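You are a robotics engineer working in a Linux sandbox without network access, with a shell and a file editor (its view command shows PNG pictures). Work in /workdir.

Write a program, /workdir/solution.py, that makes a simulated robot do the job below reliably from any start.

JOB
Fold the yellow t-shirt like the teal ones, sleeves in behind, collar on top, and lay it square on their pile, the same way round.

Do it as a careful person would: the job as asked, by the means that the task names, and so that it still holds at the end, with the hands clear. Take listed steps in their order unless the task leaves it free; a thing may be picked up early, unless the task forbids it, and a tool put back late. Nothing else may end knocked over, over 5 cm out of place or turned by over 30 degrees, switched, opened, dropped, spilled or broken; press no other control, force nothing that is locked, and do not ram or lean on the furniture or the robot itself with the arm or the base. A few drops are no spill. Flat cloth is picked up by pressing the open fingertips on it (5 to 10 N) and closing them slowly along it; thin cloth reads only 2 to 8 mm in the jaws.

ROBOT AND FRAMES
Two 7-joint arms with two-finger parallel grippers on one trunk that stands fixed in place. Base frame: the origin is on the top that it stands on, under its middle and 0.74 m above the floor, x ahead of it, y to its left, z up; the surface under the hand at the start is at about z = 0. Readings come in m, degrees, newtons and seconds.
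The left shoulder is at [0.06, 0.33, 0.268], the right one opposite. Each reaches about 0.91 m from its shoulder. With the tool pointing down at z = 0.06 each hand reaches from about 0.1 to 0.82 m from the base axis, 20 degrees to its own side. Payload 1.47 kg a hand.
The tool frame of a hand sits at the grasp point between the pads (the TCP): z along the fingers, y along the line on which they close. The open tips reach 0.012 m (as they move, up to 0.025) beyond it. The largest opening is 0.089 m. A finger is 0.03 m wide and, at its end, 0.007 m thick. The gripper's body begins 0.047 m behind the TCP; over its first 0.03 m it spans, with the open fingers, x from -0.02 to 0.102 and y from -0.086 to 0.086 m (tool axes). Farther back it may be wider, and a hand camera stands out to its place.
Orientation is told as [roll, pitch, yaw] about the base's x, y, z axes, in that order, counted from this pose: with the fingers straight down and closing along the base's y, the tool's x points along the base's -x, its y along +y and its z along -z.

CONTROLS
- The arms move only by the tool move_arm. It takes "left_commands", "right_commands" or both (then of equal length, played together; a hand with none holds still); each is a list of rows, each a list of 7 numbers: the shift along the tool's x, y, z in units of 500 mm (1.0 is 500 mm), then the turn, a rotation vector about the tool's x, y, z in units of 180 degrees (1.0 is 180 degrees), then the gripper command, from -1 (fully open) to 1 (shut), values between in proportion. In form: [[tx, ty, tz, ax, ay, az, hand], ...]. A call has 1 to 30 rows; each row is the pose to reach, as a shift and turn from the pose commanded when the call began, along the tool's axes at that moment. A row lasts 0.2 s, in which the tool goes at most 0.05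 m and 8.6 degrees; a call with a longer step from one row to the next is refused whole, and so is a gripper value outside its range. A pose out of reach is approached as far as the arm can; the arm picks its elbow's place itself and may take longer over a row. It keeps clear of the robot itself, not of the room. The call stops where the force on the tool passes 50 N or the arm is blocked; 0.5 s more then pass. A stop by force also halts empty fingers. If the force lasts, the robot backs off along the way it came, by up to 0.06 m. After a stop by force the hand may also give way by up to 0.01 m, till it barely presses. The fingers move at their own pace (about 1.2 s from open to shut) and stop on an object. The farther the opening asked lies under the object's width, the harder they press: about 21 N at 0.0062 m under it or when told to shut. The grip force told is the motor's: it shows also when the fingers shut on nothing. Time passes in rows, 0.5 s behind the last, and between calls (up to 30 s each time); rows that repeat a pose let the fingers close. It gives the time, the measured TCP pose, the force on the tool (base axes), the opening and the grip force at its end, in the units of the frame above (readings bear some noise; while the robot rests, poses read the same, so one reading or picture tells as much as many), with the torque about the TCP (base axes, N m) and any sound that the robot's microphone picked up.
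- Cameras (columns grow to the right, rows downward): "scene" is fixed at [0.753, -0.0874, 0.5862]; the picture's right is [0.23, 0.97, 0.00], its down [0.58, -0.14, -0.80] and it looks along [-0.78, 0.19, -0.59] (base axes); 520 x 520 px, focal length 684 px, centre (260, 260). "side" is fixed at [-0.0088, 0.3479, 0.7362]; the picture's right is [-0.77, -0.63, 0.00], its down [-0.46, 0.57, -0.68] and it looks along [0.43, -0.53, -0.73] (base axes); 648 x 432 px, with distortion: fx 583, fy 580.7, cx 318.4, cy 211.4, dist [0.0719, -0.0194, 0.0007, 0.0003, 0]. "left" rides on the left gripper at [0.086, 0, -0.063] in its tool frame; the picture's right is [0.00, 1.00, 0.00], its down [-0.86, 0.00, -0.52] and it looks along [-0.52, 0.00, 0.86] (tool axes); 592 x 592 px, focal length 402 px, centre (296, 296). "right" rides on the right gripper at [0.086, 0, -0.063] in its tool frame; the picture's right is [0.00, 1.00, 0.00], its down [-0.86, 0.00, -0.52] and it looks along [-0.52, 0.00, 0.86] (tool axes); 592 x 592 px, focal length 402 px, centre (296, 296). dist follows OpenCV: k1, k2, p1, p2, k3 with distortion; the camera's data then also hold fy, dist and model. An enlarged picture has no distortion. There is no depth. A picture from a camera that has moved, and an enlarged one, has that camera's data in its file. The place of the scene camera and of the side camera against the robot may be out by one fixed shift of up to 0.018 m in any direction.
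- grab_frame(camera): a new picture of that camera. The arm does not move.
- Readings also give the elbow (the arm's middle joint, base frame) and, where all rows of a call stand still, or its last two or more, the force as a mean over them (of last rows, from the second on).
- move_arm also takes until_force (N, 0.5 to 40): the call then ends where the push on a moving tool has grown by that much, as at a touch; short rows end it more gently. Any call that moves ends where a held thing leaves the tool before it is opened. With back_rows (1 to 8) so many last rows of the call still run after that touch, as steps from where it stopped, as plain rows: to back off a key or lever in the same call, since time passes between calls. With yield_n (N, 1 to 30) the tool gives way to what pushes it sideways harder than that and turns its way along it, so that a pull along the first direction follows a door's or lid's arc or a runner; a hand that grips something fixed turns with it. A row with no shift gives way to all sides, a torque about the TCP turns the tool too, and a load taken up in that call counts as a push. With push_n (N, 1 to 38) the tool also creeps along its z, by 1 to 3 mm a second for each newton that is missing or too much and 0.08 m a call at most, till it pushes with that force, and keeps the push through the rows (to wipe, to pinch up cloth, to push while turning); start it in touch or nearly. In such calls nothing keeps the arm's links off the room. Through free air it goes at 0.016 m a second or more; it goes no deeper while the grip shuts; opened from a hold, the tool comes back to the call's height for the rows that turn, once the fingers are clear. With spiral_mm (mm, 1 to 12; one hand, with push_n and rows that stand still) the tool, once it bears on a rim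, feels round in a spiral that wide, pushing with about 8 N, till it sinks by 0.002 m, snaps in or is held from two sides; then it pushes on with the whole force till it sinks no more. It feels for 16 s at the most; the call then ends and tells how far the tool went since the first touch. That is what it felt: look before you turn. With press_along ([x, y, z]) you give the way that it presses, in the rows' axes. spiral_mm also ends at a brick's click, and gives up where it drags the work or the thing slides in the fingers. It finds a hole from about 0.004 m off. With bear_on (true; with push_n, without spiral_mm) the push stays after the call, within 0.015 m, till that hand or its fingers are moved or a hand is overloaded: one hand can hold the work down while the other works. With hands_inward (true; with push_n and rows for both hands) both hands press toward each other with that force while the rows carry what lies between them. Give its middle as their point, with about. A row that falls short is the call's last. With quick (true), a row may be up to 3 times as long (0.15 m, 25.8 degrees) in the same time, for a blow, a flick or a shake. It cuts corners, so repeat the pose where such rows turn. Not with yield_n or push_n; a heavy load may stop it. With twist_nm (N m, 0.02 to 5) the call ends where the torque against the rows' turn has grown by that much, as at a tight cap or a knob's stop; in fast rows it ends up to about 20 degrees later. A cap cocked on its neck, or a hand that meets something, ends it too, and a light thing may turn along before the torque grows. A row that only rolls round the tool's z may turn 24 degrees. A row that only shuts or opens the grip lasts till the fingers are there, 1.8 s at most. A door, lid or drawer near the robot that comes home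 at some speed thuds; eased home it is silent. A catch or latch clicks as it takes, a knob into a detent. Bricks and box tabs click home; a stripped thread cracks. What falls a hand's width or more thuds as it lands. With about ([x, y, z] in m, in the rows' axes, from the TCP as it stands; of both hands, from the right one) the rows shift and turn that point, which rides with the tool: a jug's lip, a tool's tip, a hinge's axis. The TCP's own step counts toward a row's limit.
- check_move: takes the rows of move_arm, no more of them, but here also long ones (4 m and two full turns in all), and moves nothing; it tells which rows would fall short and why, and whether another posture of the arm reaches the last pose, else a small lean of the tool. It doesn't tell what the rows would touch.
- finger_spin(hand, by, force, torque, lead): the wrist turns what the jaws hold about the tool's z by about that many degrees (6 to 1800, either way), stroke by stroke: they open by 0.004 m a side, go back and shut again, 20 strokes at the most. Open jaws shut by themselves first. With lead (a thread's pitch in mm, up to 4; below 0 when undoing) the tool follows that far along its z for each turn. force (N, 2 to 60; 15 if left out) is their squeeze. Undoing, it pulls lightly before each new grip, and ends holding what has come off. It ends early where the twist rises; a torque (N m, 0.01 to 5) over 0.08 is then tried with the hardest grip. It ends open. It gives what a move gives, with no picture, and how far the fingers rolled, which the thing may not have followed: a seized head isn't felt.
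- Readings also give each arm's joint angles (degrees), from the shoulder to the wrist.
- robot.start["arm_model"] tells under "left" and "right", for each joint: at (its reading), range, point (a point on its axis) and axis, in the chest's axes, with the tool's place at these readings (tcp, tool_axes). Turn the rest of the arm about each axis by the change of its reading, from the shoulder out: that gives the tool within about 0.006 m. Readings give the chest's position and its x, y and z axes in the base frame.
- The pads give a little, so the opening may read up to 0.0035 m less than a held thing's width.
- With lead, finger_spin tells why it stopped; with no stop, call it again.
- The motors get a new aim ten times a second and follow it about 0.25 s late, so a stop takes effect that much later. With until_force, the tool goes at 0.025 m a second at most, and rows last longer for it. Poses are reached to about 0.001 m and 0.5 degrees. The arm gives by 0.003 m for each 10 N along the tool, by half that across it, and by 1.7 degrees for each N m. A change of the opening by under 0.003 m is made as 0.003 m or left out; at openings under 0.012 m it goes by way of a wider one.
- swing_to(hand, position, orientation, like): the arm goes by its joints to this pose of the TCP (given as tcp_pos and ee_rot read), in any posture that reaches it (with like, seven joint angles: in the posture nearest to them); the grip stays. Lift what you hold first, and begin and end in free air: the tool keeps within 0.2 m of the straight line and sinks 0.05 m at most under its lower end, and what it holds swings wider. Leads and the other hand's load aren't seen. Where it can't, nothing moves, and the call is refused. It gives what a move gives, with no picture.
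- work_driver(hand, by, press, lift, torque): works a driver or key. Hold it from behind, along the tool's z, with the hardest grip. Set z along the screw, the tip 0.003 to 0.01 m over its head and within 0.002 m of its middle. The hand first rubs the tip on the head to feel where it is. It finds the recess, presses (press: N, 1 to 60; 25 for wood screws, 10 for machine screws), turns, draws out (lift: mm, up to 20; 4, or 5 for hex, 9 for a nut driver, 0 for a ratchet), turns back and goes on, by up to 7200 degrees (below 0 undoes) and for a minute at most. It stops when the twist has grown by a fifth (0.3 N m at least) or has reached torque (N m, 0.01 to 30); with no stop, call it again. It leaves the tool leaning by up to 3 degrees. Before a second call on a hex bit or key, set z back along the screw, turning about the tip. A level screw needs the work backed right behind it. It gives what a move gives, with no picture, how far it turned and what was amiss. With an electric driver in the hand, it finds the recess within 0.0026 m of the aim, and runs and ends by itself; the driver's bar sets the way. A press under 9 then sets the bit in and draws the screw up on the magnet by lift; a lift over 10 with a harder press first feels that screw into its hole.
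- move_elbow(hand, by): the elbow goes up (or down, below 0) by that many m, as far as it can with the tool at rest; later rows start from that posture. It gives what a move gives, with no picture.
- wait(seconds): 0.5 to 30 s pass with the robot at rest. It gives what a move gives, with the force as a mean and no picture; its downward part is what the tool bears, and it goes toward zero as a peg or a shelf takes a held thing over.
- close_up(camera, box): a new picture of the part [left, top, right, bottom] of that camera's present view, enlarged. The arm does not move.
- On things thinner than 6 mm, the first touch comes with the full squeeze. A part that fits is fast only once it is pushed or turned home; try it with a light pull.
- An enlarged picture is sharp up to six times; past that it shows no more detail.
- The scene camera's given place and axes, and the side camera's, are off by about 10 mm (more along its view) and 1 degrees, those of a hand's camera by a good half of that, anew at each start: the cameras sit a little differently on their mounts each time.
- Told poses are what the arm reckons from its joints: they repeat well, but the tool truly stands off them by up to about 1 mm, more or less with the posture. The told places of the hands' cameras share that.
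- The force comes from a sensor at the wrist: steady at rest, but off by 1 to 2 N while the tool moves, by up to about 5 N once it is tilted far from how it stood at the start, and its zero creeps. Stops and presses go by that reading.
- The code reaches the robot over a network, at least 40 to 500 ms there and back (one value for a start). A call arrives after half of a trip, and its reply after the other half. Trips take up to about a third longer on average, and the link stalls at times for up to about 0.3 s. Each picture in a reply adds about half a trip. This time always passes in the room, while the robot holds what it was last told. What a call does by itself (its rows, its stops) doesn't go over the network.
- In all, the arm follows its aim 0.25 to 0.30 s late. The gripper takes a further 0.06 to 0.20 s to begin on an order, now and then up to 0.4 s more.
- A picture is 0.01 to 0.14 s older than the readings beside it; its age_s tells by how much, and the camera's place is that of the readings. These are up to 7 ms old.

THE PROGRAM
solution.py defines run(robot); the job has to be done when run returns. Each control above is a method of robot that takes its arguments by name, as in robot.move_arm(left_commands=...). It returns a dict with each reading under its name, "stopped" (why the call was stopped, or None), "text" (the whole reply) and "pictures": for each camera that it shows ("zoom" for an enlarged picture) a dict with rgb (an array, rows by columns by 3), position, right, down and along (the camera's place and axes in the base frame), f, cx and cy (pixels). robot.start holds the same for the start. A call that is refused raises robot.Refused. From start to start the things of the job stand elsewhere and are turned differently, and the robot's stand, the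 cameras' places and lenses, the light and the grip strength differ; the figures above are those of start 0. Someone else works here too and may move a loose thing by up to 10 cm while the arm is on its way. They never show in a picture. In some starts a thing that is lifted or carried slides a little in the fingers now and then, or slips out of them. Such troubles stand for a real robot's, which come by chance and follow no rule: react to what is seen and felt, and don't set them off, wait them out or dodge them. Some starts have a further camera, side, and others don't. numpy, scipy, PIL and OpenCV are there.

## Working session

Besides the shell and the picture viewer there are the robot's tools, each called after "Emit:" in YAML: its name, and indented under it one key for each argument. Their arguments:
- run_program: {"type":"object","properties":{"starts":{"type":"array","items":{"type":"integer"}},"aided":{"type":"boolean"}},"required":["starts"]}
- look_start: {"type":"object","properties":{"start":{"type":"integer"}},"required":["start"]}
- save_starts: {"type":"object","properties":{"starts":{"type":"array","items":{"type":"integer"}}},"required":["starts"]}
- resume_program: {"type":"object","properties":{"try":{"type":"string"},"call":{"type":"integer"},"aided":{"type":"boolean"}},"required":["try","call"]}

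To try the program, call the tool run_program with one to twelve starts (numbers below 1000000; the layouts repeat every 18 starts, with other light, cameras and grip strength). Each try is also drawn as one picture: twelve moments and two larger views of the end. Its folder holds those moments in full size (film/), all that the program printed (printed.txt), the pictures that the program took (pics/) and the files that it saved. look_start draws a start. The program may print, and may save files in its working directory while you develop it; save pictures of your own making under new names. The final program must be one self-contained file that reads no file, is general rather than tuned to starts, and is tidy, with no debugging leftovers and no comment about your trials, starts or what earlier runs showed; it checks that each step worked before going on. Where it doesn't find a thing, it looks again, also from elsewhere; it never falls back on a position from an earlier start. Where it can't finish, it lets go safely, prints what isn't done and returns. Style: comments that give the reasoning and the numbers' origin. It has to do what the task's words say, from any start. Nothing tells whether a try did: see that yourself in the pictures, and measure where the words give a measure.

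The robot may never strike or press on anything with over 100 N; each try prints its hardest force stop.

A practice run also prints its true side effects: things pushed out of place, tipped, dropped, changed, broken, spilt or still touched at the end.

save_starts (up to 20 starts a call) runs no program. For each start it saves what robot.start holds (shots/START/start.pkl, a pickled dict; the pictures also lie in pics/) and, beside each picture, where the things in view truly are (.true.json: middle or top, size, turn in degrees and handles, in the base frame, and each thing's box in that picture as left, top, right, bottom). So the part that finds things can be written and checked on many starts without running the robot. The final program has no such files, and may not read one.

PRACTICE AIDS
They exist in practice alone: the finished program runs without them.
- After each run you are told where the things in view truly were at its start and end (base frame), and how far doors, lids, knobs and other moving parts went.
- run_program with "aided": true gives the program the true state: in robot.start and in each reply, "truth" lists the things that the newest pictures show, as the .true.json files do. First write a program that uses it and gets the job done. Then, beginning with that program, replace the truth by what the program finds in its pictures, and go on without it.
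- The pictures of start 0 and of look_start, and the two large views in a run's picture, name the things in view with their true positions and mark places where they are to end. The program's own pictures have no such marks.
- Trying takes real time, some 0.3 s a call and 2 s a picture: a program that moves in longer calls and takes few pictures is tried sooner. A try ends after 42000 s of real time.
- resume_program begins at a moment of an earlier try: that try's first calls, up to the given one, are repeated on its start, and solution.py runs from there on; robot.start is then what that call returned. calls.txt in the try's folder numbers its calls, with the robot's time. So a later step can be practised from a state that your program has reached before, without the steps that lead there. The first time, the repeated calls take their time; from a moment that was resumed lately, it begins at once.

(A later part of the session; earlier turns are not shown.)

```bash
cd /workdir; sed -n 720,1200p sol.py; cat dev/tail.py
```

```text
                axes = turn(frame.u, -side * 8) @ upright
                approach[hand] = Pose(frame.at(u, side * 0.12, 0.1), axes, 0.04)
                if u > fold + 1.5 * doubled:
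                    bites[hand] = (Pose(frame.at(u, side * v, 2 * FLAT) + out * 0.04 / 2, axes, 0.04), out)
                    # The hem comes to rest on the sleeves, which lie nearly 3 cm high.
                    ends[hand] = Pose(frame.at(2 * (fold + doubled) - u, side * (v + 0.002), 0.028),
                                      turn(frame.v, 15) @ turn(frame.u, -side * 14) @ upright, 0.0)
            if not bites:
                return
            if attempt == TRIES:
                raise Trouble("the hem stays lying out")
            self.turn_over(approach, bites, ends, dict.fromkeys(HANDS, UP * 0.006), attempt, 14)
            via = {hand: Pose(frame.at(0.16, side * 0.13, 0.15), upright, AJAR) for hand, side in HANDS.items()}
            self.go_over(frame.at(0.12, 0.0), 0.34, frame.yaw - 90, 20, via)
            self.track(lambda u, v: u < fold - 0.04, PACKET)

    # ---- stacking

    def bring(self, pose, yaw, step):
        """Take the right hand to the pose, which has that yaw, turning the way that the wrist allows."""
        now, start = self.arms.pose("right"), heading(self.arms.yaw("right"))
        way = [pose]
        if abs(heading(yaw) - start) > 120:
            # Halfway it keeps 0.3 m ahead of the shoulder, where the arm has room to turn.
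            middle = (now.tip + pose.tip) / 2
            middle[0], middle[2] = max(middle[0], SHOULDER[0] + 0.3), max(now.tip[2], pose.tip[2])
            way.insert(0, Pose(middle, attitude((heading(yaw) + start) / 2), pose.opening))
        self.arms.move(step, right=way)

    def pick(self, packet, level, collar_up):
        """Lift the packet by the middle of its fold; gives how far it hangs down, or None if it isn't held.

        It is always taken so that its hem side comes to face along the tool's -y."""
        arms = self.arms
        places, ends = edges(packet.shape, 1, -0.055, 0.055)
        slope, fold = np.polyfit(places, ends[:, 1], 1)
        middle = edges(packet.shape, 0, fold - 0.06, fold - 0.02)[1].mean()
        frame = packet.frame.moved(fold + slope * middle, middle, -np.degrees(np.arctan(slope)) / 2)
        yaw = frame.yaw - (270 if collar_up else 90)
        # On the table the hand leans outward, so that the outer finger gets under the fold and the
        # layers are gripped flat. On the pile it stays upright, or it would catch a teal shirt.
        lean, opening = 0 if level else 25, 0.052
        bite = Pose(frame.at(opening / 2 - PACKET_BITE, 0.0, level + PACKET + 0.0002 * lean),
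                    turn(frame.v, lean) @ attitude(yaw), opening)
        self.bring(bite._replace(tip=bite.tip + UP * 0.045), yaw, 0.047)
        if not self.still_there(packet.outline(), level, 0.03):
            return None
        # All layers together read well over 3 mm; less is only the top one, which would pull out.
        if not arms.pinch({"right": (bite, frame.u)}, 9, 0.003):
            arms.let_go({"right": UP * 0.003})
            return None
        hang = fold - packet.shape[:, 0].min() - PACKET_BITE
        # Rising on an arc round the collar's end stands the packet up without dragging it.
        way = [frame.at(-0.05, 0.0, level + 0.08), frame.at(-0.1, 0.0, level + 0.16),
               frame.at(-0.1, 0.0, self.pile_top + hang + 0.05)]
        arms.move(0.03, right=[Pose(place, attitude(yaw), 0.0) for place in way])
        return hang

    def carry(self, hang):
        """Bring the hanging packet over the pile, hem side outward, and make sure of the pile's place."""
        for u, v in ((-0.04, 0.0), (0.05, 0.0), (-0.04, 0.08), (0.05, -0.08), (-0.04, 0.0)):
            frame = self.pile.frame
            yaw = frame.yaw - 270
            self.bring(Pose(frame.at(u, v, self.pile_top + hang + 0.05), attitude(yaw), 0.0), yaw, 0.03)
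            if self.follow_pile(self.eye.picture()):
                return
        raise Trouble("the pile could not be found again")

    def lay(self, hang):
        """Set the collar's end down on the pile's, and swing the fold over it down to the far edge."""
        arms, frame, top = self.arms, self.pile.frame, self.pile_top
        upright, near = attitude(frame.yaw - 270), -self.pile.length / 2
        # From the pile's near edge to the fingers, when the packet lies in the middle; 4 mm keep it taut.
        reach = (self.pile.length + hang - PACKET_BITE) / 2 + 0.004
        # The fingers lean toward the level so that the fold isn't crimped, as far as the arm reaches.
        distance = np.linalg.norm(frame.at(near + reach, 0.0)[:2] - SHOULDER)
        lean = np.interp(distance, [0.405, 0.47], [55, 42])
        # The collar's end hangs a little ahead of the fingers, so they start 15 mm short of the edge.
        way = [Pose(frame.at(u, 0.0, top + hang + 0.05), turn(frame.v, 45) @ upright, 0.0) for u in (0.0, near - 0.015)]
        arms.move(0.03, right=way)
        way = []
        for f in np.linspace(0, 1, 15):
            # The arc starts 3 cm low and sags by 2 cm: slack cloth rolls down instead of sliding.
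            angle = f * np.pi / 2
            radius = (hang - 0.03) * (1 - f) + reach * f - 0.02 * np.sin(2 * angle)
            tip = frame.at(near - 0.015 * (1 - f) + radius * np.sin(angle), 0.0, top + PACKET * f + radius * np.cos(angle))
            way.append(Pose(tip, turn(frame.v, 45 + f * (lean - 45)) @ upright, 0.0))
        arms.move(0.025, right=way)
        # Open, and draw the lower finger out from under the fold before rising.
        tip, axes, _ = arms.pose("right")
        clear = tip + frame.u * 0.04 + UP * 0.02
        arms.move(0.02, right=[Pose(tip, axes, AJAR)] * 3 + [Pose(clear, turn(frame.v, -8) @ axes, AJAR),
                                                             Pose(clear + UP * 0.07, turn(frame.v, -30) @ axes, AJAR)])

    def find_packet(self, place, yaw):
        """The packet near that place, turned about so (or None), and the level on which it lies."""
        # Looking across the table keeps the hand away from the shoulder; take the nearer of the two ways.
        across = self.pile.frame.yaw - 270
        if heading(self.arms.yaw("right")) > across + 120:
            across += 180
        self.go_over(place, self.pile_top + 0.32, across, 22)
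        seen = self.find("yellow", self.pile_top + PACKET)
        self.follow_pile(seen.picture)
        level = self.pile_top if depth([seen.points.mean(axis=0)], self.pile.outline())[0] > 0 else 0.0
        return Folded(self.eye.outline(seen.picture, "yellow", level + PACKET).points, yaw), level

    def stack(self):
        """Lay the packet on the pile; take it up again if it was lost or lies off the edges."""
        packet, level, collar_up = Folded(self.points, self.frame.yaw), 0.0, False
        for attempt in range(TRIES + 1):
            # Hanging evens out a packet somewhat, so only one that is far off is given up.
            if not packet.resembles(self.pile, TOLERANCE + 0.015):
                raise Trouble("the shirt is not folded like the teal ones")
            if collar_up and packet.offset(self.pile) < TOLERANCE - 0.004:
                return
            if attempt == TRIES:
                raise Trouble("the shirt stays off the pile's edges")
            expected = packet.frame
            try:
                hang = self.pick(packet, level, collar_up)
                if hang:
                    expected = None
                    self.carry(hang)
                    expected = self.pile.frame
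                    self.lay(hang)
            except Slipped:
                self.arms.let_go({"right": np.zeros(3)})
            tip, axes, _ = self.arms.pose("right")
            packet, level = self.find_packet(*((expected.origin, expected.yaw) if expected else (tip, None)))
            # Where the fold has come down toward the hem side, that side is underneath.
            collar_up = packet.frame.u @ axes[:, 1] < 0

    def smooth(self):
        """Pat the packet flat from the fold to the collar; a stroke would skew it."""
        frame = self.pile.frame
        # Leaning lifts the camera, so that only the fingertips touch.
        axes = turn(frame.v, 12) @ attitude(frame.yaw - 180)
        for share in (0.37, 0.13, -0.1, -0.32):
            above = Pose(frame.at(share * self.pile.length, 0.0, self.pile_top + 0.055), axes, WIDE)
            # Closer to the shoulder than this, the elbow would have to bend past its limit.
            if np.linalg.norm(above.tip[:2] - SHOULDER) > 0.2:
                self.arms.move(right=[above])
                self.arms.touch("right", self.pile_top, 5)
                self.arms.move(right=[above])

    def inspect(self):
        """Lift the hand clear and judge the result by the job's measure."""
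        frame = self.pile.frame
        packet, _ = self.find_packet(frame.origin, frame.yaw)
        if not packet.resembles(self.pile, TOLERANCE):
            raise Trouble(f"the shirt measures {packet.length:.3f} by {packet.width:.3f} m, "
                          f"the pile {self.pile.length:.3f} by {self.pile.width:.3f} m")
        if packet.offset(self.pile) > TOLERANCE:
            raise Trouble(f"an edge of the shirt lies {packet.offset(self.pile):.3f} m from the pile's")


def run(robot):
    job = Job(robot)
    steps = [("finding the pile", job.find_pile),
             ("measuring the shirt", job.measure),
             ("folding in the left side", lambda: job.fold_side(1)),
             ("folding in the right side", lambda: job.fold_side(-1)),
             ("folding up the hem", job.fold_hem),
             ("laying the shirt on the pile", job.stack),
             ("smoothing it", job.smooth),
             ("leaving it neat and square", job.inspect)]
    for done, (_, step) in enumerate(steps):
        try:
            step()
        except (Trouble, robot.Refused) as trouble:
            job.arms.withdraw()
            print(f"Stopped, as {trouble}. Not done: {', '.join(name for name, _ in steps[done:])}.")
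            return
    print("Done: the shirt is folded and lies square on the pile.")


# ================================================================ development wrapper
import pickle, time, traceback, os
KEY = {0: (0.101, -0.01), 1: (0.175, 0.005), 2: (0.116, -0.1), 3: (0.091, 0.026), 4: (0.105, -0.083), 5: (0.094, 0.041), 6: (0.137, -0.004), 7: (0.193, 0.022), 8: (0.16, 0.065), 9: (0.105, 0.008), 10: (0.115, -0.068), 11: (0.106, 0.029), 12: (0.081, 0.098), 13: (0.081, -0.023), 14: (0.096, 0.044), 15: (0.117, 0.01), 16: (0.143, 0.024), 17: (0.125, 0.13)}
np.set_printoptions(precision=4, suppress=True, linewidth=200)
_log = []; K = {}; VAR = {}
def log(*a):
    _log.append(' '.join(str(x) for x in a))
    with open('log.txt', 'w') as f: f.write('\n'.join(_log) + '\n')

class Spy:
    def __init__(s, robot):
        s.r = robot; s.start = robot.start; s.Refused = robot.Refused; s.n = 0; s.truth = {}; s.stage = 'v'; s.op = 0.089; s.note(robot.start)
    def note(s, r):
        t = r.get('truth')
        if r.get('right_opening') is not None: s.op = r['right_opening']
        for x in ((t['things'] if isinstance(t, dict) else t) or []):
            k = x['name']
            if 'teal' in k: k = 'teal_top' if x['centre'][2] > 0.02 else 'teal_low'
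            s.truth[k] = x
    def __getattr__(s, name):
        def call(**kw):
            try: r = getattr(s.r, name)(**kw)
            except s.Refused as e: log('REFUSED', name, e); raise
            s.n += 1; s.note(r)
            if name == 'grab_frame':
                k = 0
                while os.path.exists('%s%d.pkl' % (s.stage, k)): k += 1
                nm = '%s%d' % (s.stage, k); p = r['pictures'][kw['camera']]
                pickle.dump(dict(p, opening=s.op), open(nm + '.pkl', 'wb')); cv2.imwrite(nm + '.png', p['rgb'][:, :, ::-1])
                y = s.truth.get('yellow t-shirt')
                log(s.n, 'PIC', nm, {k: y[k] for k in y if k not in ('name', 'box', 'corners')} if y else '')
            elif 'left_tcp_pos' in r:
                log(s.n, name, 't=%.1f' % r['t'], {k: v for k, v in kw.items() if 'commands' not in k and name != 'swing_to'}, (r.get('stopped') or '')[:90], *[l for l in (r.get('text') or '').split('\n') if 'sound' in l.lower() or 'heard' in l.lower()])
                for h in ('left', 'right'):
                    if h + '_commands' in kw or kw.get('hand') == h:
                        log('     ', h[0], r[h + '_tcp_pos'], r[h + '_ee_rot'], 'F', r[h + '_ft_force'], 'op', r[h + '_opening'], 'j', r[h + '_joint angles'])
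            return r
        return call

def staged(cls, name, label, note=None):
    f = getattr(cls, name)
    def g(self, *a, **k):
        spy = (self.arms if hasattr(self, 'arms') else self).robot; old = spy.stage
        if label:
            spy.stage = label + (''.join('+' if x == 1 else '-' for x in a) if name == 'fold_side' else '')
            log('==', name, 'after call', spy.n)
        try:
            if 'BEFORE' in globals(): BEFORE(self, name, a)
            out = f(self, *a, **k)
            if note: log('  >>', name, note(self, out, *a))
            if 'AFTER' in globals(): AFTER(self, name, a)
        except Exception as e:
            log('  !!', name, repr(e)); raise
        finally: spy.stage = old
        return out
    setattr(cls, name, g)
def _f(f): return f'{f.origin} {f.yaw:.1f}'
def _p(p): return f'{_f(p.frame)} {p.length:.3f}x{p.width:.3f} filled {p.filled:.2f}'
def _edge(j, out, pic):
    e = j.eye.pile_edge(pic, j.pile_top - 0.01)[::3]
    return f'{out} n {len(e)} rough {roughness(gaps(j.pile.frame.local(e), j.pile.shape)) if len(e) else 0:.4f} {_f(j.pile.frame)}'
staged(Job, 'find_pile', 'v', lambda j, o: j.pile_top)
staged(Job, 'measure', 'a', lambda j, o: f'shirt {_f(j.frame)} L {j.shirt.length:.4f} collar {j.shirt.collar:.4f} lop {j.shirt.lopsided:.4f} pile {_p(j.pile)}')
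staged(Eye, 'calibrate', None, lambda e, o, *a: f'{o:.4f} {e.error}')
staged(Job, 'fold_side', 'b'); staged(Job, 'fold_hem', 'c', lambda j, o: _p(Folded(j.points, j.frame.yaw)))
staged(Job, 'track', None, lambda j, o, *a: f'{_f(j.frame)} box {j.frame.local(j.points).min(0)} {j.frame.local(j.points).max(0)}')
staged(Eye, 'mismatch', 'm', lambda e, o, *a: f'{o:.3f}')
staged(Arms, 'pinch', None, lambda s, o, b, *a: f'{o} {[s.opening(h) for h in b]}')
staged(Job, 'pick', 'd', lambda j, o, p, *a: f'{o} {a} op {j.arms.opening("right")}'); staged(Job, 'carry', 'e'); staged(Job, 'lay', 'f', lambda j, o, *a: '')
staged(Job, 'follow_pile', None, _edge)
staged(Job, 'find_packet', 'h', lambda j, o, *a: f'{_p(o[0])} level {o[1]:.3f} offset {o[0].offset(j.pile):.4f}')
staged(Job, 'smooth', 'p'); staged(Job, 'inspect', 'i')
_run = run
def run(robot):
    spy = Spy(robot); t0 = time.time()
    y = spy.truth.get('yellow t-shirt')
    if y:
        key = min(KEY, key=lambda k: np.linalg.norm(np.array(y['neck'][:2]) - KEY[k]))
        K.update(VAR.get(key, {})); log('layout', key, VAR.get(key, {})); log(spy.truth.get('teal_top')); log(y)
    try: _run(spy)
    except Exception:
        log(traceback.format_exc()); print(traceback.format_exc()[-300:])
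    log('wall', time.time() - t0)
```

```bash
cd /workdir; ls runs | tail -30; cat runs/007_start31/log.txt | cut -c1-260 | tail -30; cat runs/007_start31/printed.txt; cat runs/007_start31/calls.txt | tail -8 | cut -c1-300
```

```text
005_start3
005_start4
005_start6
005_start7
005_start8
005_start9
006_start0
006_start1
006_start10
006_start12
006_start15
006_start17
006_start2
006_start3
006_start4
006_start7
006_start8
006_start9
007_start18
007_start19
007_start22
007_start23
007_start24
007_start28
007_start29
007_start30
007_start31
007_start32
007_start34
007_start35
      l [0.3929, 0.2091, 0.0423] [-0.1, -0.2, -164.8] F [-0.2, 0.2, 0.2] op 0.0413 j [16.6, 0.6, 3.3, 152.7, 0.0, 26.9, 35.1]
      r [0.1334, 0.2107, 0.0476] [-0.1, 0.2, -164.5] F [-0.1, 0.0, 0.2] op 0.0432 j [45.0, 36.4, 41.3, 109.0, -32.6, 46.8, 88.4]
26 move_arm t=51.1 {'push_n': 9} 
      l [0.3996, 0.1911, 0.0268] [-0.1, 0.3, -164.6] F [-1.5, 2.4, 9.4] op 0.0045 j [18.0, 5.4, 4.1, 150.6, -1.6, 23.8, 39.0]
      r [0.1385, 0.1919, 0.0287] [-0.1, 0.1, -164.6] F [0.0, 0.1, 0.2] op 0.0 j [43.8, 35.7, 40.1, 113.4, -33.7, 42.8, 88.8]
  >> pinch False [0.0045, 0.0]
27 move_arm t=53.8 {} 
      l [0.3935, 0.21, 0.1088] [-0.1, -0.1, -164.6] F [-0.2, 0.0, 0.2] op 0.0296 j [16.4, -10.6, 3.5, 150.0, 1.0, 40.7, 34.5]
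      r [0.1325, 0.2119, 0.1119] [-0.1, 0.1, -164.6] F [-0.4, -0.3, 0.1] op 0.0301 j [42.8, 29.6, 44.9, 107.1, -25.8, 53.6, 84.3]
28 move_arm t=57.4 {} 
      l [0.3803, 0.34, 0.2253] [-0.1, 0.0, 179.9] F [-0.1, -0.1, -0.1] op 0.0296 j [10.4, -30.0, -10.6, 144.7, -6.0, 64.9, 3.6]
      r [0.2482, 0.0235, 0.3811] [0.2, 19.8, -164.7] F [0.2, -0.2, -0.1] op 0.0883 j [15.6, -35.5, 39.7, 120.5, 10.2, 72.2, 35.7]
29 PIC b+1 
  >> track [ 0.0832 -0.0159] 15.1 box [-0.0121 -0.2367] [0.3821 0.2346]
30 move_arm t=60.9 {} 
      l [0.3905, 0.2113, 0.0565] [0.2, 0.0, -165.0] F [0.0, 0.1, 0.2] op 0.0435 j [15.2, -2.7, 4.5, 153.2, 0.8, 29.3, 34.2]
      r [0.1325, 0.2109, 0.0588] [0.2, 0.0, -164.7] F [-0.4, 0.2, -0.2] op 0.0429 j [43.5, 36.1, 43.6, 108.3, -32.6, 49.0, 88.6]
== mismatch after call 30
31 PIC m2 
  >> mismatch 0.000
32 move_arm t=62.2 {} 
      l [0.3917, 0.2108, 0.0368] [0.2, 0.0, -165.0] F [-0.2, 0.2, 0.1] op 0.0435 j [15.1, 1.3, 4.6, 153.3, 0.1, 25.3, 34.6]
      r [0.1325, 0.2133, 0.0494] [0.1, 0.1, -164.7] F [0.0, -0.1, 0.2] op 0.0429 j [44.4, 37.2, 42.5, 108.0, -33.6, 48.0, 89.3]
  !! pinch Trouble('the right hand could not reach its place')
  !! fold_side Trouble('the right hand could not reach its place')
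33 move_arm t=65.3 {} 
      l [0.3913, 0.2097, 0.226] [-0.1, 0.1, -164.9] F [0.0, -0.1, 0.6] op 0.0296 j [15.1, -22.6, 4.4, 139.5, 1.8, 63.1, 33.5]
34 move_arm t=68.0 {} 
      r [0.1323, 0.2116, 0.1836] [-0.2, 0.3, -164.8] F [0.4, -0.1, -0.1] op 0.0301 j [37.5, 24.9, 52.3, 102.7, -22.2, 63.0, 82.3]
wall 913.6095566749573
Stopped, as the right hand could not reach its place. Not done: folding in the left side, folding in the right side, folding up the hem, laying the shirt on the pile, smoothing it, leaving it neat and square.
27 53.8 s move_arm
28 57.4 s move_arm
29 57.5 s grab_frame
30 60.9 s move_arm
31 61.0 s grab_frame
32 62.2 s move_arm
33 65.3 s move_arm
34 68.0 s move_arm
```

```bash
cd /workdir; cat runs/007_start23/log.txt | cut -c1-230; cat stages.py; cat dev/x6.py; cat dev/fake.py
```

```text
== find_pile after call 0
1 swing_to t=3.8 {} 
      l [0.3797, 0.3402, 0.2114] [0.0, 0.2, -179.9] F [-0.3, -0.4, -0.2] op 0.0888 j [-0.5, -29.0, -1.2, 146.9, -0.6, 61.9, -1.2]
2 swing_to t=6.0 {} 
      r [0.379, -0.4329, 0.3892] [0.0, 21.9, -70.0] F [0.0, 0.2, -0.6] op 0.0888 j [-2.8, -14.9, -21.9, 104.5, 10.6, 104.4, -132.1]
3 PIC v0 
4 move_arm t=8.5 {} 
      r [0.3233, -0.3566, 0.1249] [0.0, 0.1, -69.9] F [0.1, -0.2, 0.0] op 0.03 j [-3.0, -33.8, -3.1, 165.3, -2.1, 48.5, -114.3]
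5 move_arm t=12.0 {'until_force': 2} stopped in row 15 (right hand): the force on the tool changed by as much as was asked; the
      r [0.3235, -0.3562, 0.0648] [0.0, 0.2, -69.9] F [0.1, 0.0, -0.1] op 0.03 j [-2.5, -21.8, -4.0, 169.4, -2.5, 32.4, -114.2]
6 move_arm t=13.8 {} 
      l [0.38, 0.3399, 0.2245] [0.1, 0.3, 180.0] F [-0.2, -0.2, -0.3] op 0.03 j [-0.4, -29.8, -1.2, 145.2, -0.6, 64.2, -1.2]
      r [0.3183, -0.401, 0.2471] [-0.1, 24.7, -60.2] F [0.2, 0.0, 0.1] op 0.0888 j [-0.4, -25.8, -23.2, 136.2, 5.8, 87.0, -140.9]
7 PIC v1 
  >> find_pile 0.040266816132128874
== measure after call 7
8 move_arm t=17.1 {} 
      l [0.38, 0.3399, 0.2244] [0.0, -0.2, -180.0] F [-0.3, -0.2, -0.1] op 0.03 j [-0.4, -29.3, -1.2, 144.8, -0.6, 64.7, -1.2]
      r [0.3851, -0.0577, 0.2886] [0.0, 25.2, -30.0] F [0.2, -0.6, 0.2] op 0.0888 j [25.0, -1.0, 3.0, 108.9, 21.3, 86.5, -126.0]
9 PIC a0 
10 move_arm t=19.5 {} 
      l [0.38, 0.3399, 0.2243] [0.0, -0.2, -180.0] F [-0.4, -0.2, -0.1] op 0.03 j [-0.4, -29.3, -1.2, 144.8, -0.6, 64.7, -1.2]
      r [0.3389, -0.2015, 0.4207] [0.1, 31.1, -89.8] F [-0.2, -0.2, 0.2] op 0.0888 j [7.2, -37.3, -4.5, 124.1, 28.4, 90.9, -85.6]
11 PIC a1 
12 move_arm t=21.5 {} 
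      l [0.3796, 0.3401, 0.2243] [0.0, 0.3, -180.0] F [-0.3, -0.2, -0.1] op 0.03 j [-0.4, -29.8, -1.2, 145.3, -0.6, 64.2, -1.2]
      r [0.3401, 0.0094, 0.3867] [-0.1, 24.9, -90.2] F [0.0, -0.2, 0.1] op 0.0888 j [11.0, -23.5, 24.0, 117.7, 31.4, 71.5, -62.4]
13 PIC a2 
14 move_arm t=25.3 {} 
      l [0.3803, 0.3399, 0.2247] [0.0, -0.2, -180.0] F [0.1, 0.0, 0.0] op 0.03 j [-0.4, -29.2, -1.2, 144.7, -0.6, 64.7, -1.2]
      r [0.2678, 0.0344, 0.4313] [-0.1, 20.3, -179.8] F [0.3, 0.0, -0.3] op 0.0888 j [-17.2, -44.9, 53.5, 103.6, 24.0, 87.4, 35.1]
15 PIC a3 
  >> calibrate 0.0004 [ 0.0031  0.0026  0.002  -0.001  -0.0076  0.0022]
  >> measure shirt [0.0957 0.0414] -4.7 L 0.3818 collar 0.0132 lop 0.0006 pile [ 0.2921 -0.3626] 27.0 0.189x0.170 filled 0.90
== fold_side after call 15
16 move_arm t=29.2 {} 
      l [0.4648, 0.1532, 0.0567] [-0.2, 0.2, 175.5] F [-0.1, -0.2, 0.2] op 0.0432 j [9.6, 11.9, 13.8, 134.5, -5.5, 33.9, 23.2]
      r [0.216, 0.2479, 0.0562] [0.2, -0.2, 175.2] F [0.0, -0.1, 0.5] op 0.0432 j [-60.7, -56.8, 119.2, 91.7, 53.8, 65.2, 49.6]
== mismatch after call 16
17 PIC m0 
  >> mismatch 0.000
18 move_arm t=30.5 {} 
      l [0.4672, 0.1516, 0.0285] [-0.2, -0.2, 175.0] F [0.0, -0.2, 0.0] op 0.0432 j [10.3, 16.7, 12.9, 133.9, -7.5, 30.3, 24.2]
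      r [0.2174, 0.2478, 0.0292] [0.0, -0.2, 175.3] F [0.2, 0.1, -0.3] op 0.0432 j [-62.5, -57.8, 122.9, 92.2, 54.2, 61.5, 49.2]
19 move_arm t=33.4 {'push_n': 7} 
      l [0.4667, 0.133, 0.0271] [0.3, 0.1, 175.2] F [-0.1, 2.0, 7.5] op 0.0053 j [12.0, 17.8, 13.3, 132.7, -7.6, 30.0, 26.5]
      r [0.2168, 0.2296, 0.0271] [-0.3, 0.0, 175.4] F [-0.2, -1.1, 6.8] op 0.0036 j [-59.9, -56.0, 122.0, 97.5, 55.0, 59.3, 46.9]
  >> pinch True [0.0053, 0.0036]
20 move_arm t=36.5 {} 
      l [0.4576, 0.0718, 0.0375] [-0.3, -0.2, 175.1] F [-0.3, 0.0, 0.3] op 0.005 j [18.0, 19.8, 14.9, 127.2, -9.2, 34.2, 34.8]
      r [0.1984, 0.0336, 0.0372] [0.0, 0.0, 175.4] F [0.0, 0.0, 0.4] op 0.0033 j [-30.8, -34.6, 103.5, 141.7, 53.7, 43.3, 35.3]
21 move_arm t=39.3 {} 
      l [0.4546, 0.0421, 0.1201] [-0.3, -0.2, 175.1] F [-0.2, 0.0, 0.0] op 0.03 j [19.3, 12.2, 17.5, 121.4, -5.1, 47.4, 35.0]
      r [0.1962, 0.0035, 0.1198] [-0.1, 0.0, 175.4] F [-0.5, 0.2, -0.2] op 0.0304 j [-6.4, -36.8, 72.9, 145.5, 43.8, 55.9, 39.0]
22 move_arm t=42.8 {} 
      l [0.379, 0.3399, 0.2241] [0.4, 0.0, -179.7] F [-0.2, -0.4, -0.2] op 0.03 j [0.9, -29.6, -2.5, 145.1, -1.0, 64.5, -0.6]
      r [0.2643, 0.0284, 0.3817] [0.1, 19.9, 175.1] F [-0.1, 0.2, -0.5] op 0.0888 j [-12.2, -45.6, 54.9, 112.6, 22.5, 81.6, 42.4]
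23 PIC b+0 
  >> track [0.0981 0.0442] -4.8 box [-0.0127 -0.2355] [0.3826 0.0904]
== fold_side after call 23
24 move_arm t=46.8 {} 
      l [0.1837, -0.1774, 0.0543] [-0.4, -0.4, 175.1] F [-0.1, -0.2, 0.5] op 0.0439 j [37.0, 31.9, 42.1, 114.2, -29.4, 45.4, 91.4]
      r [0.4451, -0.127, 0.0568] [0.2, -0.1, 175.1] F [0.2, 0.0, 0.1] op 0.0432 j [-30.9, 20.8, 58.0, 134.4, -29.3, 38.1, 54.1]
== mismatch after call 24
25 PIC m1 
  >> mismatch 0.000
26 move_arm t=48.7 {} 
      l [0.1855, -0.1775, 0.0285] [0.4, 0.2, 175.1] F [-0.2, -0.1, 0.2] op 0.0399 j [38.9, 34.4, 39.2, 115.1, -32.7, 41.4, 93.4]
      r [0.4437, -0.1261, 0.0282] [0.2, 0.0, 175.1] F [0.2, 0.0, -0.1] op 0.0432 j [-26.6, 25.4, 52.6, 134.3, -36.4, 35.4, 59.1]
27 move_arm t=51.6 {'push_n': 7} 
      l [0.1877, -0.1611, 0.0271] [0.5, 0.4, 175.1] F [0.2, -2.0, 7.1] op 0.004 j [37.1, 32.0, 39.4, 119.0, -32.5, 39.1, 93.1]
      r [0.447, -0.1068, 0.0268] [0.0, 0.5, 175.1] F [-1.0, -1.6, 7.0] op 0.0033 j [-22.4, 27.1, 50.9, 132.0, -37.6, 35.7, 61.9]
  >> pinch True [0.004, 0.0033]
28 move_arm t=54.7 {} 
      l [0.2018, 0.0358, 0.0415] [-0.5, -0.1, 175.2] F [0.2, 0.0, 0.2] op 0.004 j [15.0, -5.5, 51.2, 157.7, 9.3, 26.6, 52.9]
      r [0.4487, -0.0459, 0.0385] [0.0, -0.1, 175.4] F [0.1, -0.1, 0.2] op 0.0026 j [-12.8, 30.8, 49.7, 123.9, -36.3, 41.1, 66.2]
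29 move_arm t=57.7 {} 
      l [0.2046, 0.0659, 0.1247] [-0.4, 0.0, 175.2] F [0.1, -0.2, -0.2] op 0.03 j [24.8, -29.7, 38.2, 157.7, 23.5, 49.3, 38.3]
      r [0.4516, -0.0157, 0.1208] [-0.2, -0.3, 175.4] F [0.3, 0.2, 0.0] op 0.0297 j [-15.4, 24.7, 58.3, 117.3, -26.3, 52.3, 61.9]
30 move_arm t=60.6 {} 
      l [0.3806, 0.3402, 0.2233] [0.0, -0.2, -180.0] F [-0.3, 0.0, -0.3] op 0.03 j [-1.1, -29.1, -0.6, 144.9, -0.3, 64.4, -1.5]
      r [0.2675, 0.0293, 0.3808] [0.0, 20.0, 175.1] F [0.4, 0.1, -0.2] op 0.0884 j [-14.4, -47.1, 55.3, 112.5, 24.5, 81.9, 40.6]
31 PIC b-0 
  >> track [0.0992 0.0397] -4.2 box [-0.012  -0.0895] [0.3824 0.0903]
== fold_hem after call 31
32 move_arm t=63.6 {} 
      l [0.4641, 0.0996, 0.0595] [8.0, 0.0, 175.7] F [-0.2, 0.0, -0.1] op 0.0399 j [14.1, 13.8, 13.5, 132.4, 8.1, 31.3, 16.0]
      r [0.4514, -0.0741, 0.0601] [-7.9, 0.1, 175.7] F [0.0, -0.1, 0.2] op 0.0399 j [-23.0, 22.3, 53.2, 132.6, -21.7, 31.1, 50.0]
== mismatch after call 32
33 PIC m2 
  >> mismatch 0.000
34 move_arm t=65.0 {} 
      l [0.4643, 0.1009, 0.0321] [8.1, 0.1, 175.7] F [-0.2, -0.2, 0.0] op 0.0399 j [14.3, 17.8, 13.1, 132.7, 7.6, 27.0, 15.7]
      r [0.4514, -0.0726, 0.0311] [-7.9, 0.0, 175.8] F [0.1, -0.2, 0.1] op 0.0399 j [-17.7, 26.3, 46.9, 132.2, -26.8, 27.6, 53.3]
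35 move_arm t=68.4 {'push_n': 7} 
      l [0.4638, 0.0807, 0.0284] [8.4, 0.4, 175.7] F [-0.7, -0.2, 7.1] op 0.004 j [16.3, 19.5, 13.3, 131.3, 7.1, 26.0, 18.1]
      r [0.4544, -0.053, 0.0279] [-8.0, 0.1, 175.6] F [-0.3, -0.5, 6.4] op 0.004 j [-13.2, 28.4, 44.7, 129.4, -28.0, 28.0, 56.2]
  >> pinch True [0.004, 0.004]
36 move_arm t=72.0 {} 
      l [0.2128, 0.1061, 0.0508] [13.6, -15.2, 176.0] F [0.1, 0.1, 0.7] op 0.004 j [26.7, -14.0, 19.9, 165.0, 42.6, 38.4, 7.4]
      r [0.2011, -0.0422, 0.0503] [-13.9, -15.0, 175.8] F [0.1, 0.1, 0.2] op 0.0036 j [-12.6, -19.1, 71.5, 158.1, 64.6, 42.4, 9.8]
37 move_arm t=75.0 {} 
      l [0.2128, 0.1057, 0.1373] [13.6, -15.2, 176.1] F [-0.2, -0.3, -0.1] op 0.03 j [24.4, -31.7, 17.2, 160.9, 33.9, 59.3, 16.5]
      r [0.201, -0.0417, 0.1364] [-14.0, -14.9, 175.7] F [0.5, 0.1, 0.1] op 0.0297 j [-2.1, -38.7, 52.5, 155.1, 57.3, 65.6, 17.3]
38 move_arm t=78.7 {} 
      l [0.3811, 0.3394, 0.2241] [0.0, -0.1, 179.6] F [-0.1, -0.3, -0.3] op 0.03 j [-0.4, -29.1, -1.1, 144.8, -0.6, 64.4, -1.5]
      r [0.2152, -0.0267, 0.2511] [-0.1, 20.1, -93.9] F [0.0, -0.3, -0.4] op 0.0888 j [23.7, -46.6, 28.2, 151.7, 38.6, 60.2, -56.0]
39 PIC c0 
  >> track [0.1055 0.0383] -4.1 box [-0.0123 -0.0927] [0.1801 0.0929]
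  >> fold_hem [0.1891 0.0327] -4.3 0.192x0.186 filled 0.89
== pick after call 39
40 move_arm t=80.6 {} 
      r [0.2836, 0.0253, 0.0826] [-25.1, -0.3, -95.2] F [0.4, -0.3, 0.3] op 0.0521 j [15.0, 17.2, 34.7, 125.1, 12.7, 56.2, -43.4]
== mismatch after call 40
41 PIC m3 
  >> mismatch 0.001
42 move_arm t=82.1 {} 
      r [0.2835, 0.0261, 0.0385] [-25.2, 0.2, -95.3] F [0.2, 0.0, 0.4] op 0.0521 j [16.5, 23.3, 33.1, 126.4, 10.4, 49.2, -43.6]
43 move_arm t=85.0 {'push_n': 9} 
      r [0.2558, 0.0295, 0.0293] [-24.9, 0.3, -95.3] F [2.4, -0.9, 7.3] op 0.0096 j [17.8, 22.4, 34.6, 130.3, 11.8, 45.2, -42.3]
  >> pinch True [0.0096]
44 move_arm t=88.0 {} 
      r [0.1836, 0.0344, 0.271] [-0.1, 0.0, -95.3] F [0.3, -0.1, -0.6] op 0.0083 j [31.3, -22.1, 34.6, 127.6, 13.2, 71.4, -25.1]
  >> pick 0.155666657795108 (0.0, False) op 0.0083
== carry after call 44
45 move_arm t=92.8 {} 
      r [0.2563, -0.3804, 0.2708] [0.0, 0.2, 117.2] F [-0.1, 0.1, -0.5] op 0.0069 j [-22.5, -58.5, 5.3, 152.7, 4.4, 85.6, 42.7]
46 PIC e0 
  >> follow_pile True n 176 rough 0.0042 [ 0.2921 -0.3626] 27.0
== lay after call 46
47 move_arm t=95.8 {} 
      r [0.2103, -0.4049, 0.2628] [45.1, -0.3, 116.9] F [0.9, -0.3, -0.3] op 0.0063 j [-25.5, -32.2, 23.4, 142.9, -13.0, 104.7, 54.4]
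48 move_arm t=100.1 {} 
      r [0.368, -0.3244, 0.067] [55.0, 0.2, 117.3] F [0.4, -0.7, 0.5] op 0.0063 j [-18.3, 33.5, 32.5, 113.9, -24.2, 95.1, 92.7]
49 move_arm t=103.4 {} 
      r [0.3943, -0.311, 0.165] [25.0, 0.3, 117.1] F [-0.1, -0.7, 0.2] op 0.0297 j [-28.8, -2.6, 37.1, 128.9, -6.8, 76.9, 73.9]
  >> lay 
== find_packet after call 49
50 move_arm t=105.9 {} 
      l [0.3803, 0.3403, 0.224] [0.1, 0.3, -179.8] F [-0.1, -0.5, -0.2] op 0.03 j [-0.5, -29.6, -1.2, 145.2, -0.6, 64.1, -1.1]
      r [0.2683, -0.3112, 0.2711] [0.0, 22.0, 116.9] F [0.2, -0.1, -0.3] op 0.0888 j [-11.0, -70.2, 26.4, 157.2, 5.1, 80.7, 63.5]
51 PIC h0 
  >> follow_pile False n 0 rough 0.0000 [ 0.2921 -0.3626] 27.0
  >> find_packet [ 0.2844 -0.3646] 26.8 0.200x0.179 filled 0.86 level 0.040 offset 0.0135
== smooth after call 51
52 move_arm t=109.3 {} 
      r [0.3565, -0.3299, 0.1062] [0.1, -12.1, -153.1] F [0.8, -0.3, 0.1] op 0.0888 j [3.7, -13.6, -0.5, 151.5, -6.3, 53.3, -19.4]
53 move_arm t=112.2 {'until_force': 5} stopped in row 11 (right hand): the force on the tool changed by as much as was asked; the
      r [0.3572, -0.3295, 0.0617] [0.1, -12.1, -153.1] F [1.3, 0.4, 2.9] op 0.0888 j [3.4, -6.3, -0.5, 153.7, -7.2, 43.9, -18.3]
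54 move_arm t=113.1 {} 
      r [0.355, -0.3303, 0.1065] [-0.2, -11.7, -153.0] F [0.1, 0.1, 0.4] op 0.0888 j [3.6, -14.1, -0.7, 152.0, -5.9, 53.1, -20.0]
55 move_arm t=114.0 {} 
      r [0.3168, -0.3495, 0.1078] [0.2, -11.9, -152.6] F [0.2, -0.2, -0.1] op 0.0888 j [2.0, -22.8, -2.2, 159.2, -7.9, 54.4, -22.2]
56 move_arm t=117.0 {'until_force': 5} stopped in row 12 (right hand): the force on the tool changed by as much as was asked; the
      r [0.3171, -0.3502, 0.0632] [0.2, -12.0, -152.7] F [-0.3, 0.0, 3.5] op 0.0888 j [1.4, -14.6, -2.3, 161.7, -9.3, 43.8, -20.8]
57 move_arm t=118.0 {} 
      r [0.3161, -0.3494, 0.1074] [0.0, -12.4, -153.1] F [0.1, -0.3, 0.1] op 0.0888 j [1.9, -22.3, -2.1, 158.8, -7.8, 54.8, -21.7]
58 move_arm t=118.8 {} 
      r [0.2773, -0.3709, 0.1064] [-0.3, -11.6, -153.1] F [-0.2, 0.2, -0.1] op 0.0888 j [-0.9, -32.4, -4.9, 166.2, -10.2, 56.6, -25.3]
59 move_arm t=121.7 {'until_force': 5} stopped in row 11 (right hand): the force on the tool changed by as much as was asked; the
      r [0.2783, -0.371, 0.063] [-0.1, -11.7, -153.1] F [0.8, 0.2, 2.7] op 0.0891 j [-1.5, -23.4, -5.1, 168.9, -11.7, 44.9, -23.9]
60 move_arm t=122.6 {} 
      r [0.2768, -0.37, 0.106] [0.3, -12.1, -152.7] F [0.7, -0.1, 0.2] op 0.0888 j [-0.7, -32.3, -4.3, 166.2, -10.5, 56.7, -24.8]
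== inspect after call 60
== find_packet after call 60
61 move_arm t=125.7 {} 
      l [0.3803, 0.3403, 0.224] [0.1, 0.3, -179.8] F [-0.1, -0.2, -0.2] op 0.03 j [-0.5, -29.6, -1.2, 145.2, -0.6, 64.1, -1.1]
      r [0.2675, -0.3132, 0.2698] [0.2, 21.8, 117.0] F [0.1, 0.0, -0.3] op 0.0888 j [-15.8, -72.4, 28.6, 157.3, 8.6, 81.3, 58.9]
62 PIC h1 
  >> follow_pile False n 0 rough 0.0000 [ 0.2921 -0.3626] 27.0
  >> find_packet [ 0.2861 -0.3631] 27.4 0.199x0.180 filled 0.87 level 0.040 offset 0.0099
wall 3162.023770570755
import sys,glob,os,re,ast; sys.path.insert(0,'dev')
from vis import *
import json
# usage: stages.py run pic[,pic] [starts]   (a*, b*, c*: shirt frame, h*: pile frame)
run=sys.argv[1]; names=sys.argv[2].split(','); 
dirs=sorted(glob.glob(f'runs/{run}_start*'),key=lambda d:int(d.split('start')[1]))
if len(sys.argv)>3 and sys.argv[3]!='all': dirs=[f'runs/{run}_start{s}' for s in sys.argv[3].split(',')]
res=float(os.environ.get('RES',0.0012)); cols=int(os.environ.get('COLS',6))
def truth(n):
    th={}
    for f in glob.glob(f'shots/{n%18}/pics/*.true.json'):
        for t in json.load(open(f))['things']: th[t['name']+('T' if t['centre'][2]>0.02 else '')]=t
    return th
ims=[]
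for nm in names:
  for d in dirs:
    n=int(d.split('start')[1]); th=truth(n)
    if not os.path.exists(f'{d}/{nm}.pkl'): continue
    p=pickle.load(open(f'{d}/{nm}.pkl','rb'))
    if nm[0] in 'hp' or os.environ.get('PILE'):
        t=th['folded teal t-shirtT']; o=np.array(t['centre'][:2]); a=np.radians(t['yaw']-90); u=np.array([np.cos(a),np.sin(a)]); ur,vr,z=(-0.14,0.14),(-0.13,0.13),0.055
    else:
        t=th['yellow t-shirt']; o=np.array(t['neck'][:2]); u=np.mean(t['own_corners'][:2],0)[:2]-o; u/=np.linalg.norm(u)
        ur,vr,z=((-0.04,0.42),(-0.15,0.15),0.008) if nm[0]!='c' or os.environ.get('FULL') else ((-0.04,0.24),(-0.13,0.13),0.018)
        if nm[0]=='a' or nm[:2]=='b+': vr=(-0.26,0.26 if nm[0]=='a' else 0.13)
    im=ortho(p,o,u,z,ur,vr,res); im=np.clip(im*(185/np.percentile(im[...,0],90)),0,255).astype(np.uint8)
    if not os.environ.get('NOGRID'): im=grid(im,ur,vr,res)
    cv2.putText(im,f'{n} {nm}',(30,30),0,0.6,(0,255,0),2); ims.append(im)
H=max(i.shape[0] for i in ims); ims=[np.pad(i,((0,H-i.shape[0]),(0,2),(0,0))) for i in ims]
rows=[np.hstack(ims[i:i+cols]) for i in range(0,len(ims),cols)]
W=max(r.shape[1] for r in rows)
cv2.imwrite(os.environ.get('OUT','view/a.png'),np.vstack([np.pad(r,((0,0),(0,W-r.shape[1]),(0,0))) for r in rows])[:,:,::-1])
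SC = dict(scoop=1, pick_tilt=42, pick_d=0.05)
VAR = {0: dict(pat=1), 2: dict(pat=2), 17: dict(pat=3),
       1: dict(SC, pat=1), 4: dict(SC, pat=2, pick_e=0.045), 9: dict(SC, pat=3, pick_e=0.045),
       3: dict(pick_tilt=33, pick_e=0.04, pick_d=0.06, pat=1, lay_over=0.045, lay_sag=0.035), 10: dict(pick_tilt=33, pick_e=0.04, pick_d=0.06, pat=2),
       7: dict(SC, pick_tilt=48, pick_e=0.055, pat=1, lay_t0=55, lay_t1=58), 8: dict(SC, pick_e=0.03, pat=3, lay_t0=10, lay_over=0.045, lay_sag=0.035),
       12: dict(pat=2, width=-0.008, lay_over=0.045, lay_sag=0.035), 15: dict(pat=1, lay_t0=10, lay_over=0.01, lay_sag=0.005, hem_sweep=0.02)}
def pat(self):
    arms, frame, top = self.arms, self.pile.frame, self.pile_top
    if K['pat'] == 1:
        axes = turn(frame.v, 12) @ attitude(frame.yaw - 180)
        for u in (0.07, 0.025, -0.02):
            arms.move(right=[(frame.at(u, 0, top + 0.055), axes, WIDE)])
            arms.play(arms.lines({'right': [(frame.at(u, 0, top), axes, WIDE)]}, 0.006), until_force=5)
            arms.move(right=[(frame.at(u, 0, top + 0.055), axes, WIDE)])
    elif K['pat'] == 2:
        axes = turn(frame.v, 12) @ attitude(frame.yaw - 180)
        for u in (0.03, -0.02):
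            arms.move(right=[(frame.at(u, 0, top + 0.055), axes, 0.015)])
            arms.move(0.015, right=[(frame.at(u, 0, top + 0.018), axes, 0.015)] + [(frame.at(u, 0, top + 0.018), axes, o) for o in (0.03, 0.045, 0.06, 0.075, WIDE, WIDE)] + [(frame.at(u, 0, top + 0.055), axes, WIDE)])
    else:
        axes = turn(frame.v, self.tilt) @ attitude(frame.yaw - 270)
        for side in (1, -1):
            arms.move(right=[(frame.at(0.05, 0, top + 0.065), axes, 0.0)])
            arms.move(0.015, right=[(frame.at(0.05, 0, top + 0.022), axes, 0.0), (frame.at(0.05, side * 0.075, top + 0.022), axes, 0.0), (frame.at(0.05, side * 0.085, top + 0.065), axes, 0.0)])
    arms.move(right=[(frame.at(0.1, 0, 0.2), attitude(frame.yaw - 240), 0.03)])
Job.pat = pat
for n_, l_ in (('survey', 'a'), ('fold_side', 'b'), ('fold_hem', 'c'), ('pick', 'd'), ('carry', 'e'), ('lay', 'f'), ('release', 'g'), ('inspect', 'h'), ('pat', 'p')):
    staged(Job, n_, l_)
def left_view(job, target, place):
    d = target - place; d /= np.linalg.norm(d)
    yaw = np.degrees(np.arctan2(d[1], d[0])) % 360
    axes = attitude(yaw, CAMERA_TILT - np.degrees(np.arccos(-d[2])))
    pose = (place - axes @ CAMERA + axes[:, 2] * tip_reach(WIDE), axes, WIDE)
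    job.arms.move(left=[pose])
def AFTER(job, name):
    r = job.arms.robot
    if name == 'survey':
        s, p = job.shirt, job.pile
        log('shirt', s.frame.origin, s.frame.yaw, 'L', s.length, 'collar', s.collar, 'cuff', s.cuff, 'lop', s.lopsided, 'res', job.residual, job.eye.error)
        log('pile', p.frame.origin, p.frame.yaw, p.length, p.width, np.array(p.notch), 'top', job.pile_top)
    if name == 'fold_side': log('frame', job.frame.origin, job.frame.yaw)
    if name == 'pick':
        log('fold', job.fold, 'hang', job.hang); r.grab_frame(camera='scene')
    if name in ('carry', 'lay', 'release', 'pat'):
        if name == 'carry':
            try: left_view(job, job.pile.frame.at(0, 0, 0.1), np.array([job.pile.frame.origin[0] + 0.05, 0.03, 0.24]))
            except Trouble as e: log('left view', e)
        r.grab_frame(camera='left')
def MAIN(spy):
    job = Job(spy); job.do(); job.pat(); job.inspect()
"""A kinematic stand-in for the robot: checks row limits and catches slips in the code."""
import pickle, json, glob, sys, os, numpy as np, importlib.util, tempfile, cv2
from scipy.spatial.transform import Rotation as Rot
R0 = np.diag([-1., 1., -1.])
HALF = [(0, 0), (-0.004, 0.025), (-0.015, 0.05), (0.012, 0.15), (0.088, 0.238), (0.168, 0.188), (0.15, 0.15), (0.385, 0.15)]
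STRIP = [(0, 0), (-0.004, 0.025), (-0.015, 0.05), (-0.005, 0.087), (0.385, 0.087)]
PACK = [(0, 0), (-0.004, 0.025), (-0.015, 0.05), (-0.005, 0.085), (0.178, 0.085)]
TEAL = [(-0.086, 0), (-0.088, 0.025), (-0.095, 0.05), (-0.088, 0.083), (0.095, 0.083)]
def both(a, b): return np.array(list(a) + [(u, -v) for u, v in b[::-1]])
def fk(m, q):
    R, p = np.eye(3), np.zeros(3); J = []
    for a, pt, at, x in zip(m['axis'], m['point'], m['at'], q):
        ax = R @ a; o = R @ pt + p; J.append((ax, o))
        D = Rot.from_rotvec(ax * np.radians(x - at)).as_matrix(); R = D @ R; p = D @ (p - o) + o
    t = R @ m['tcp'] + p
    return t + [0, 0, 0.2678], R @ np.array(m['tool_axes']).T, np.array([[*np.cross(ax, t - o), *(0.3 * ax)] for ax, o in J]).T
def ik(m, q, p, R, like=None):
    q = np.array(q, float); lo, hi = np.array(m['range']).T
    for i in range(60 if like is not None else 12):
        t, A, J = fk(m, q); e = np.concatenate([p - t, 0.3 * Rot.from_matrix(R @ A.T).as_rotvec()])
        Ji = J.T @ np.linalg.inv(J @ J.T + 1e-5 * np.eye(6)); d = Ji @ e
        if like is not None and i < 45: d += 0.3 * (np.eye(7) - Ji @ J) @ np.radians(np.array(like) - q)
        q = np.clip(q + np.degrees(d) / max(1, np.abs(d).max() / 0.3), lo, hi)
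        if like is None and np.linalg.norm(e) < 2e-4: break
    return q, np.linalg.norm(e)
class Fake:
    class Refused(Exception): pass
    def __init__(s, n):
        s.start = pickle.load(open(f'/workdir/shots/{n}/start.pkl', 'rb')); th = {}
        for f in glob.glob(f'/workdir/shots/{n}/pics/*.true.json'):
            for t in json.load(open(f))['things']: th[t['name'] + str(t['centre'])] = t
        s.start['truth'] = s.truth = list(th.values()); s.st = {k: v for k, v in s.start.items() if k != 'pictures'}
        s.told = set(); s.pinches = 0; s.held = False; s.laid = False
        s.start['pictures']['right'] = s.grab_frame('right')['pictures']['right']
    def move_arm(s, left_commands=None, right_commands=None, **kw):
        s.st = dict(s.st)
        if left_commands and right_commands: assert len(left_commands) == len(right_commands)
        if 'push_n' in kw: s.pinches += 1; s.held = s.pinches >= 4
        for h, rows in (('left', left_commands), ('right', right_commands)):
            if not rows: continue
            assert 1 <= len(rows) <= 30
            prev = np.zeros(7)
            for r in np.array(rows):
                assert np.linalg.norm(r[:3] - prev[:3]) * .5 <= 0.05 * (3 if kw.get('quick') else 1) + 1e-9, ('step', h, r, prev)
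                d = (Rot.from_rotvec(prev[3:6] * np.pi).inv() * Rot.from_rotvec(r[3:6] * np.pi)).as_rotvec(degrees=True)
                assert np.linalg.norm(d) <= (25.8 if kw.get('quick') else 24 if np.allclose(r[:3], prev[:3]) and np.allclose(d[:2], 0) else 8.6), ('turn', h, d)
                assert abs(r[6]) <= 1; prev = r
                R = Rot.from_euler('xyz', s.st[h + '_ee_rot'], degrees=True).as_matrix() @ R0
                s.track(h, np.array(s.st[h + '_tcp_pos']) + R @ r[:3] * .5, R @ Rot.from_rotvec(r[3:6] * np.pi).as_matrix())
            R = Rot.from_euler('xyz', s.st[h + '_ee_rot'], degrees=True).as_matrix() @ R0
            p = np.array(s.st[h + '_tcp_pos']) + R @ r[:3] * .5
            if 'until_force' in kw and p[1] < -0.28: p[2] = max(p[2], 0.063)
            s.st[h + '_tcp_pos'] = p.round(4).tolist()
            s.st[h + '_ee_rot'] = Rot.from_matrix(R @ Rot.from_rotvec(r[3:6] * np.pi).as_matrix() @ R0).as_euler('xyz', degrees=True).round(1).tolist()
            s.st[h + '_opening'] = max(0.009 if s.held else 0.004, (1 - r[6]) * 0.0445)
            if h == 'right' and s.held and s.st[h + '_opening'] > 0.02: s.held = False; s.laid = True
        s.st['t'] += len(left_commands or right_commands) * .2 + .7
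        s.st['stopped'] = 'touch' if 'until_force' in kw else None
        return s.st
    def track(s, h, p, R, like=None):
        q0 = list(s.st[h + '_joint angles'] if like is None else like)
        if like is None: q0[0] += q0[2] * 0.5; q0[2] *= 0.5
        q, e = ik(s.start['arm_model'][h], q0, p, R, like)
        s.st[h + '_joint angles'] = q.round(1).tolist(); key = (h, round(s.st['t']))
        if (e > 0.003 or q[3] > 174 or q[3] < 45 or abs(q[6]) > 168 or q[1] < -65) and key not in s.told:
            s.told.add(key); print('   ', key, 'pinches', s.pinches, 'err %.3f' % e, p.round(3), q.round(0))
    def swing_to(s, hand, position, orientation, like=None):
        s.st = dict(s.st); s.track(hand, np.array(position), Rot.from_euler('xyz', orientation, degrees=True).as_matrix() @ R0, like)
        s.st[hand + '_tcp_pos'] = list(position); s.st[hand + '_ee_rot'] = list(orientation); s.st['t'] += 3; s.st['stopped'] = None
        return s.st
    def wait(s, seconds): s.st['t'] += seconds; return s.st
    def grab_frame(s, camera):
        s.st['t'] += .3
        if camera not in ('left', 'right'): return {**s.st, 'pictures': {camera: s.start['pictures'][camera]}}
        R = Rot.from_euler('xyz', s.st[camera + '_ee_rot'], degrees=True).as_matrix() @ R0
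        p = dict(position=np.array(s.st[camera + '_tcp_pos']) + R @ [0.086, 0, -0.063], right=R @ [0, 1, 0], down=R @ [-.856, 0, -.517], along=R @ [-.517, 0, .856], f=402., cx=296., cy=296.)
        im = np.full((592, 592, 3), 120, np.uint8)
        jj, ii = np.meshgrid(np.arange(592) - 295.5, np.arange(592) - 295.5)
        rays = jj[..., None] / 402 * p['right'] + ii[..., None] / 402 * p['down'] + p['along']
        def draw(shape, o, a, z, col):
            u = np.array([np.cos(a), np.sin(a)]); v = np.array([-u[1], u[0]])
            M = np.zeros((2000, 2000), np.uint8); cv2.fillPoly(M, [np.round((shape * 2000 + 1000) * 16).astype(np.int32)], 1, shift=4)
            P = (p['position'] + rays * (z - p['position'][2]) / np.minimum(rays[..., 2:], -0.01))[..., :2] - np.array(o[:2])
            im[cv2.remap(M, (P @ u * 2000 + 1000).astype(np.float32), (P @ v * 2000 + 1000).astype(np.float32), cv2.INTER_NEAREST) > 0] = col
        t = [x for x in s.truth if 'teal' in x['name'] and x['centre'][2] > 0.02][0]
        draw(both(TEAL, TEAL), t['centre'], np.radians(t['yaw'] - 90), 0.03, (40, 110, 110))
        y = [x for x in s.truth if 'yellow' in x['name']][0]; d = np.mean(y['own_corners'][:2], 0) - y['neck']
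        if s.laid: draw(both(TEAL, TEAL), t['centre'], np.radians(t['yaw'] - 90), 0.05, (180, 120, 40))
        elif not s.held: draw([both(HALF, HALF), both(STRIP, HALF), both(STRIP, STRIP), both(PACK, PACK)][min(s.pinches, 3)], y['neck'], np.arctan2(d[1], d[0]), 0.003 + 0.003 * s.pinches, (180, 120, 40))
        return {**s.st, 'pictures': {camera: {**p, 'rgb': im}}}
if __name__ == '__main__':
    for n in map(int, sys.argv[1:]):
        os.chdir(tempfile.mkdtemp())
        sp = importlib.util.spec_from_file_location('sol', '/workdir/solution.py'); m = importlib.util.module_from_spec(sp); sp.loader.exec_module(m)
        f = Fake(n); m.run(f); print(n, 'ok, t =', round(f.st['t'], 1), os.getcwd())
```

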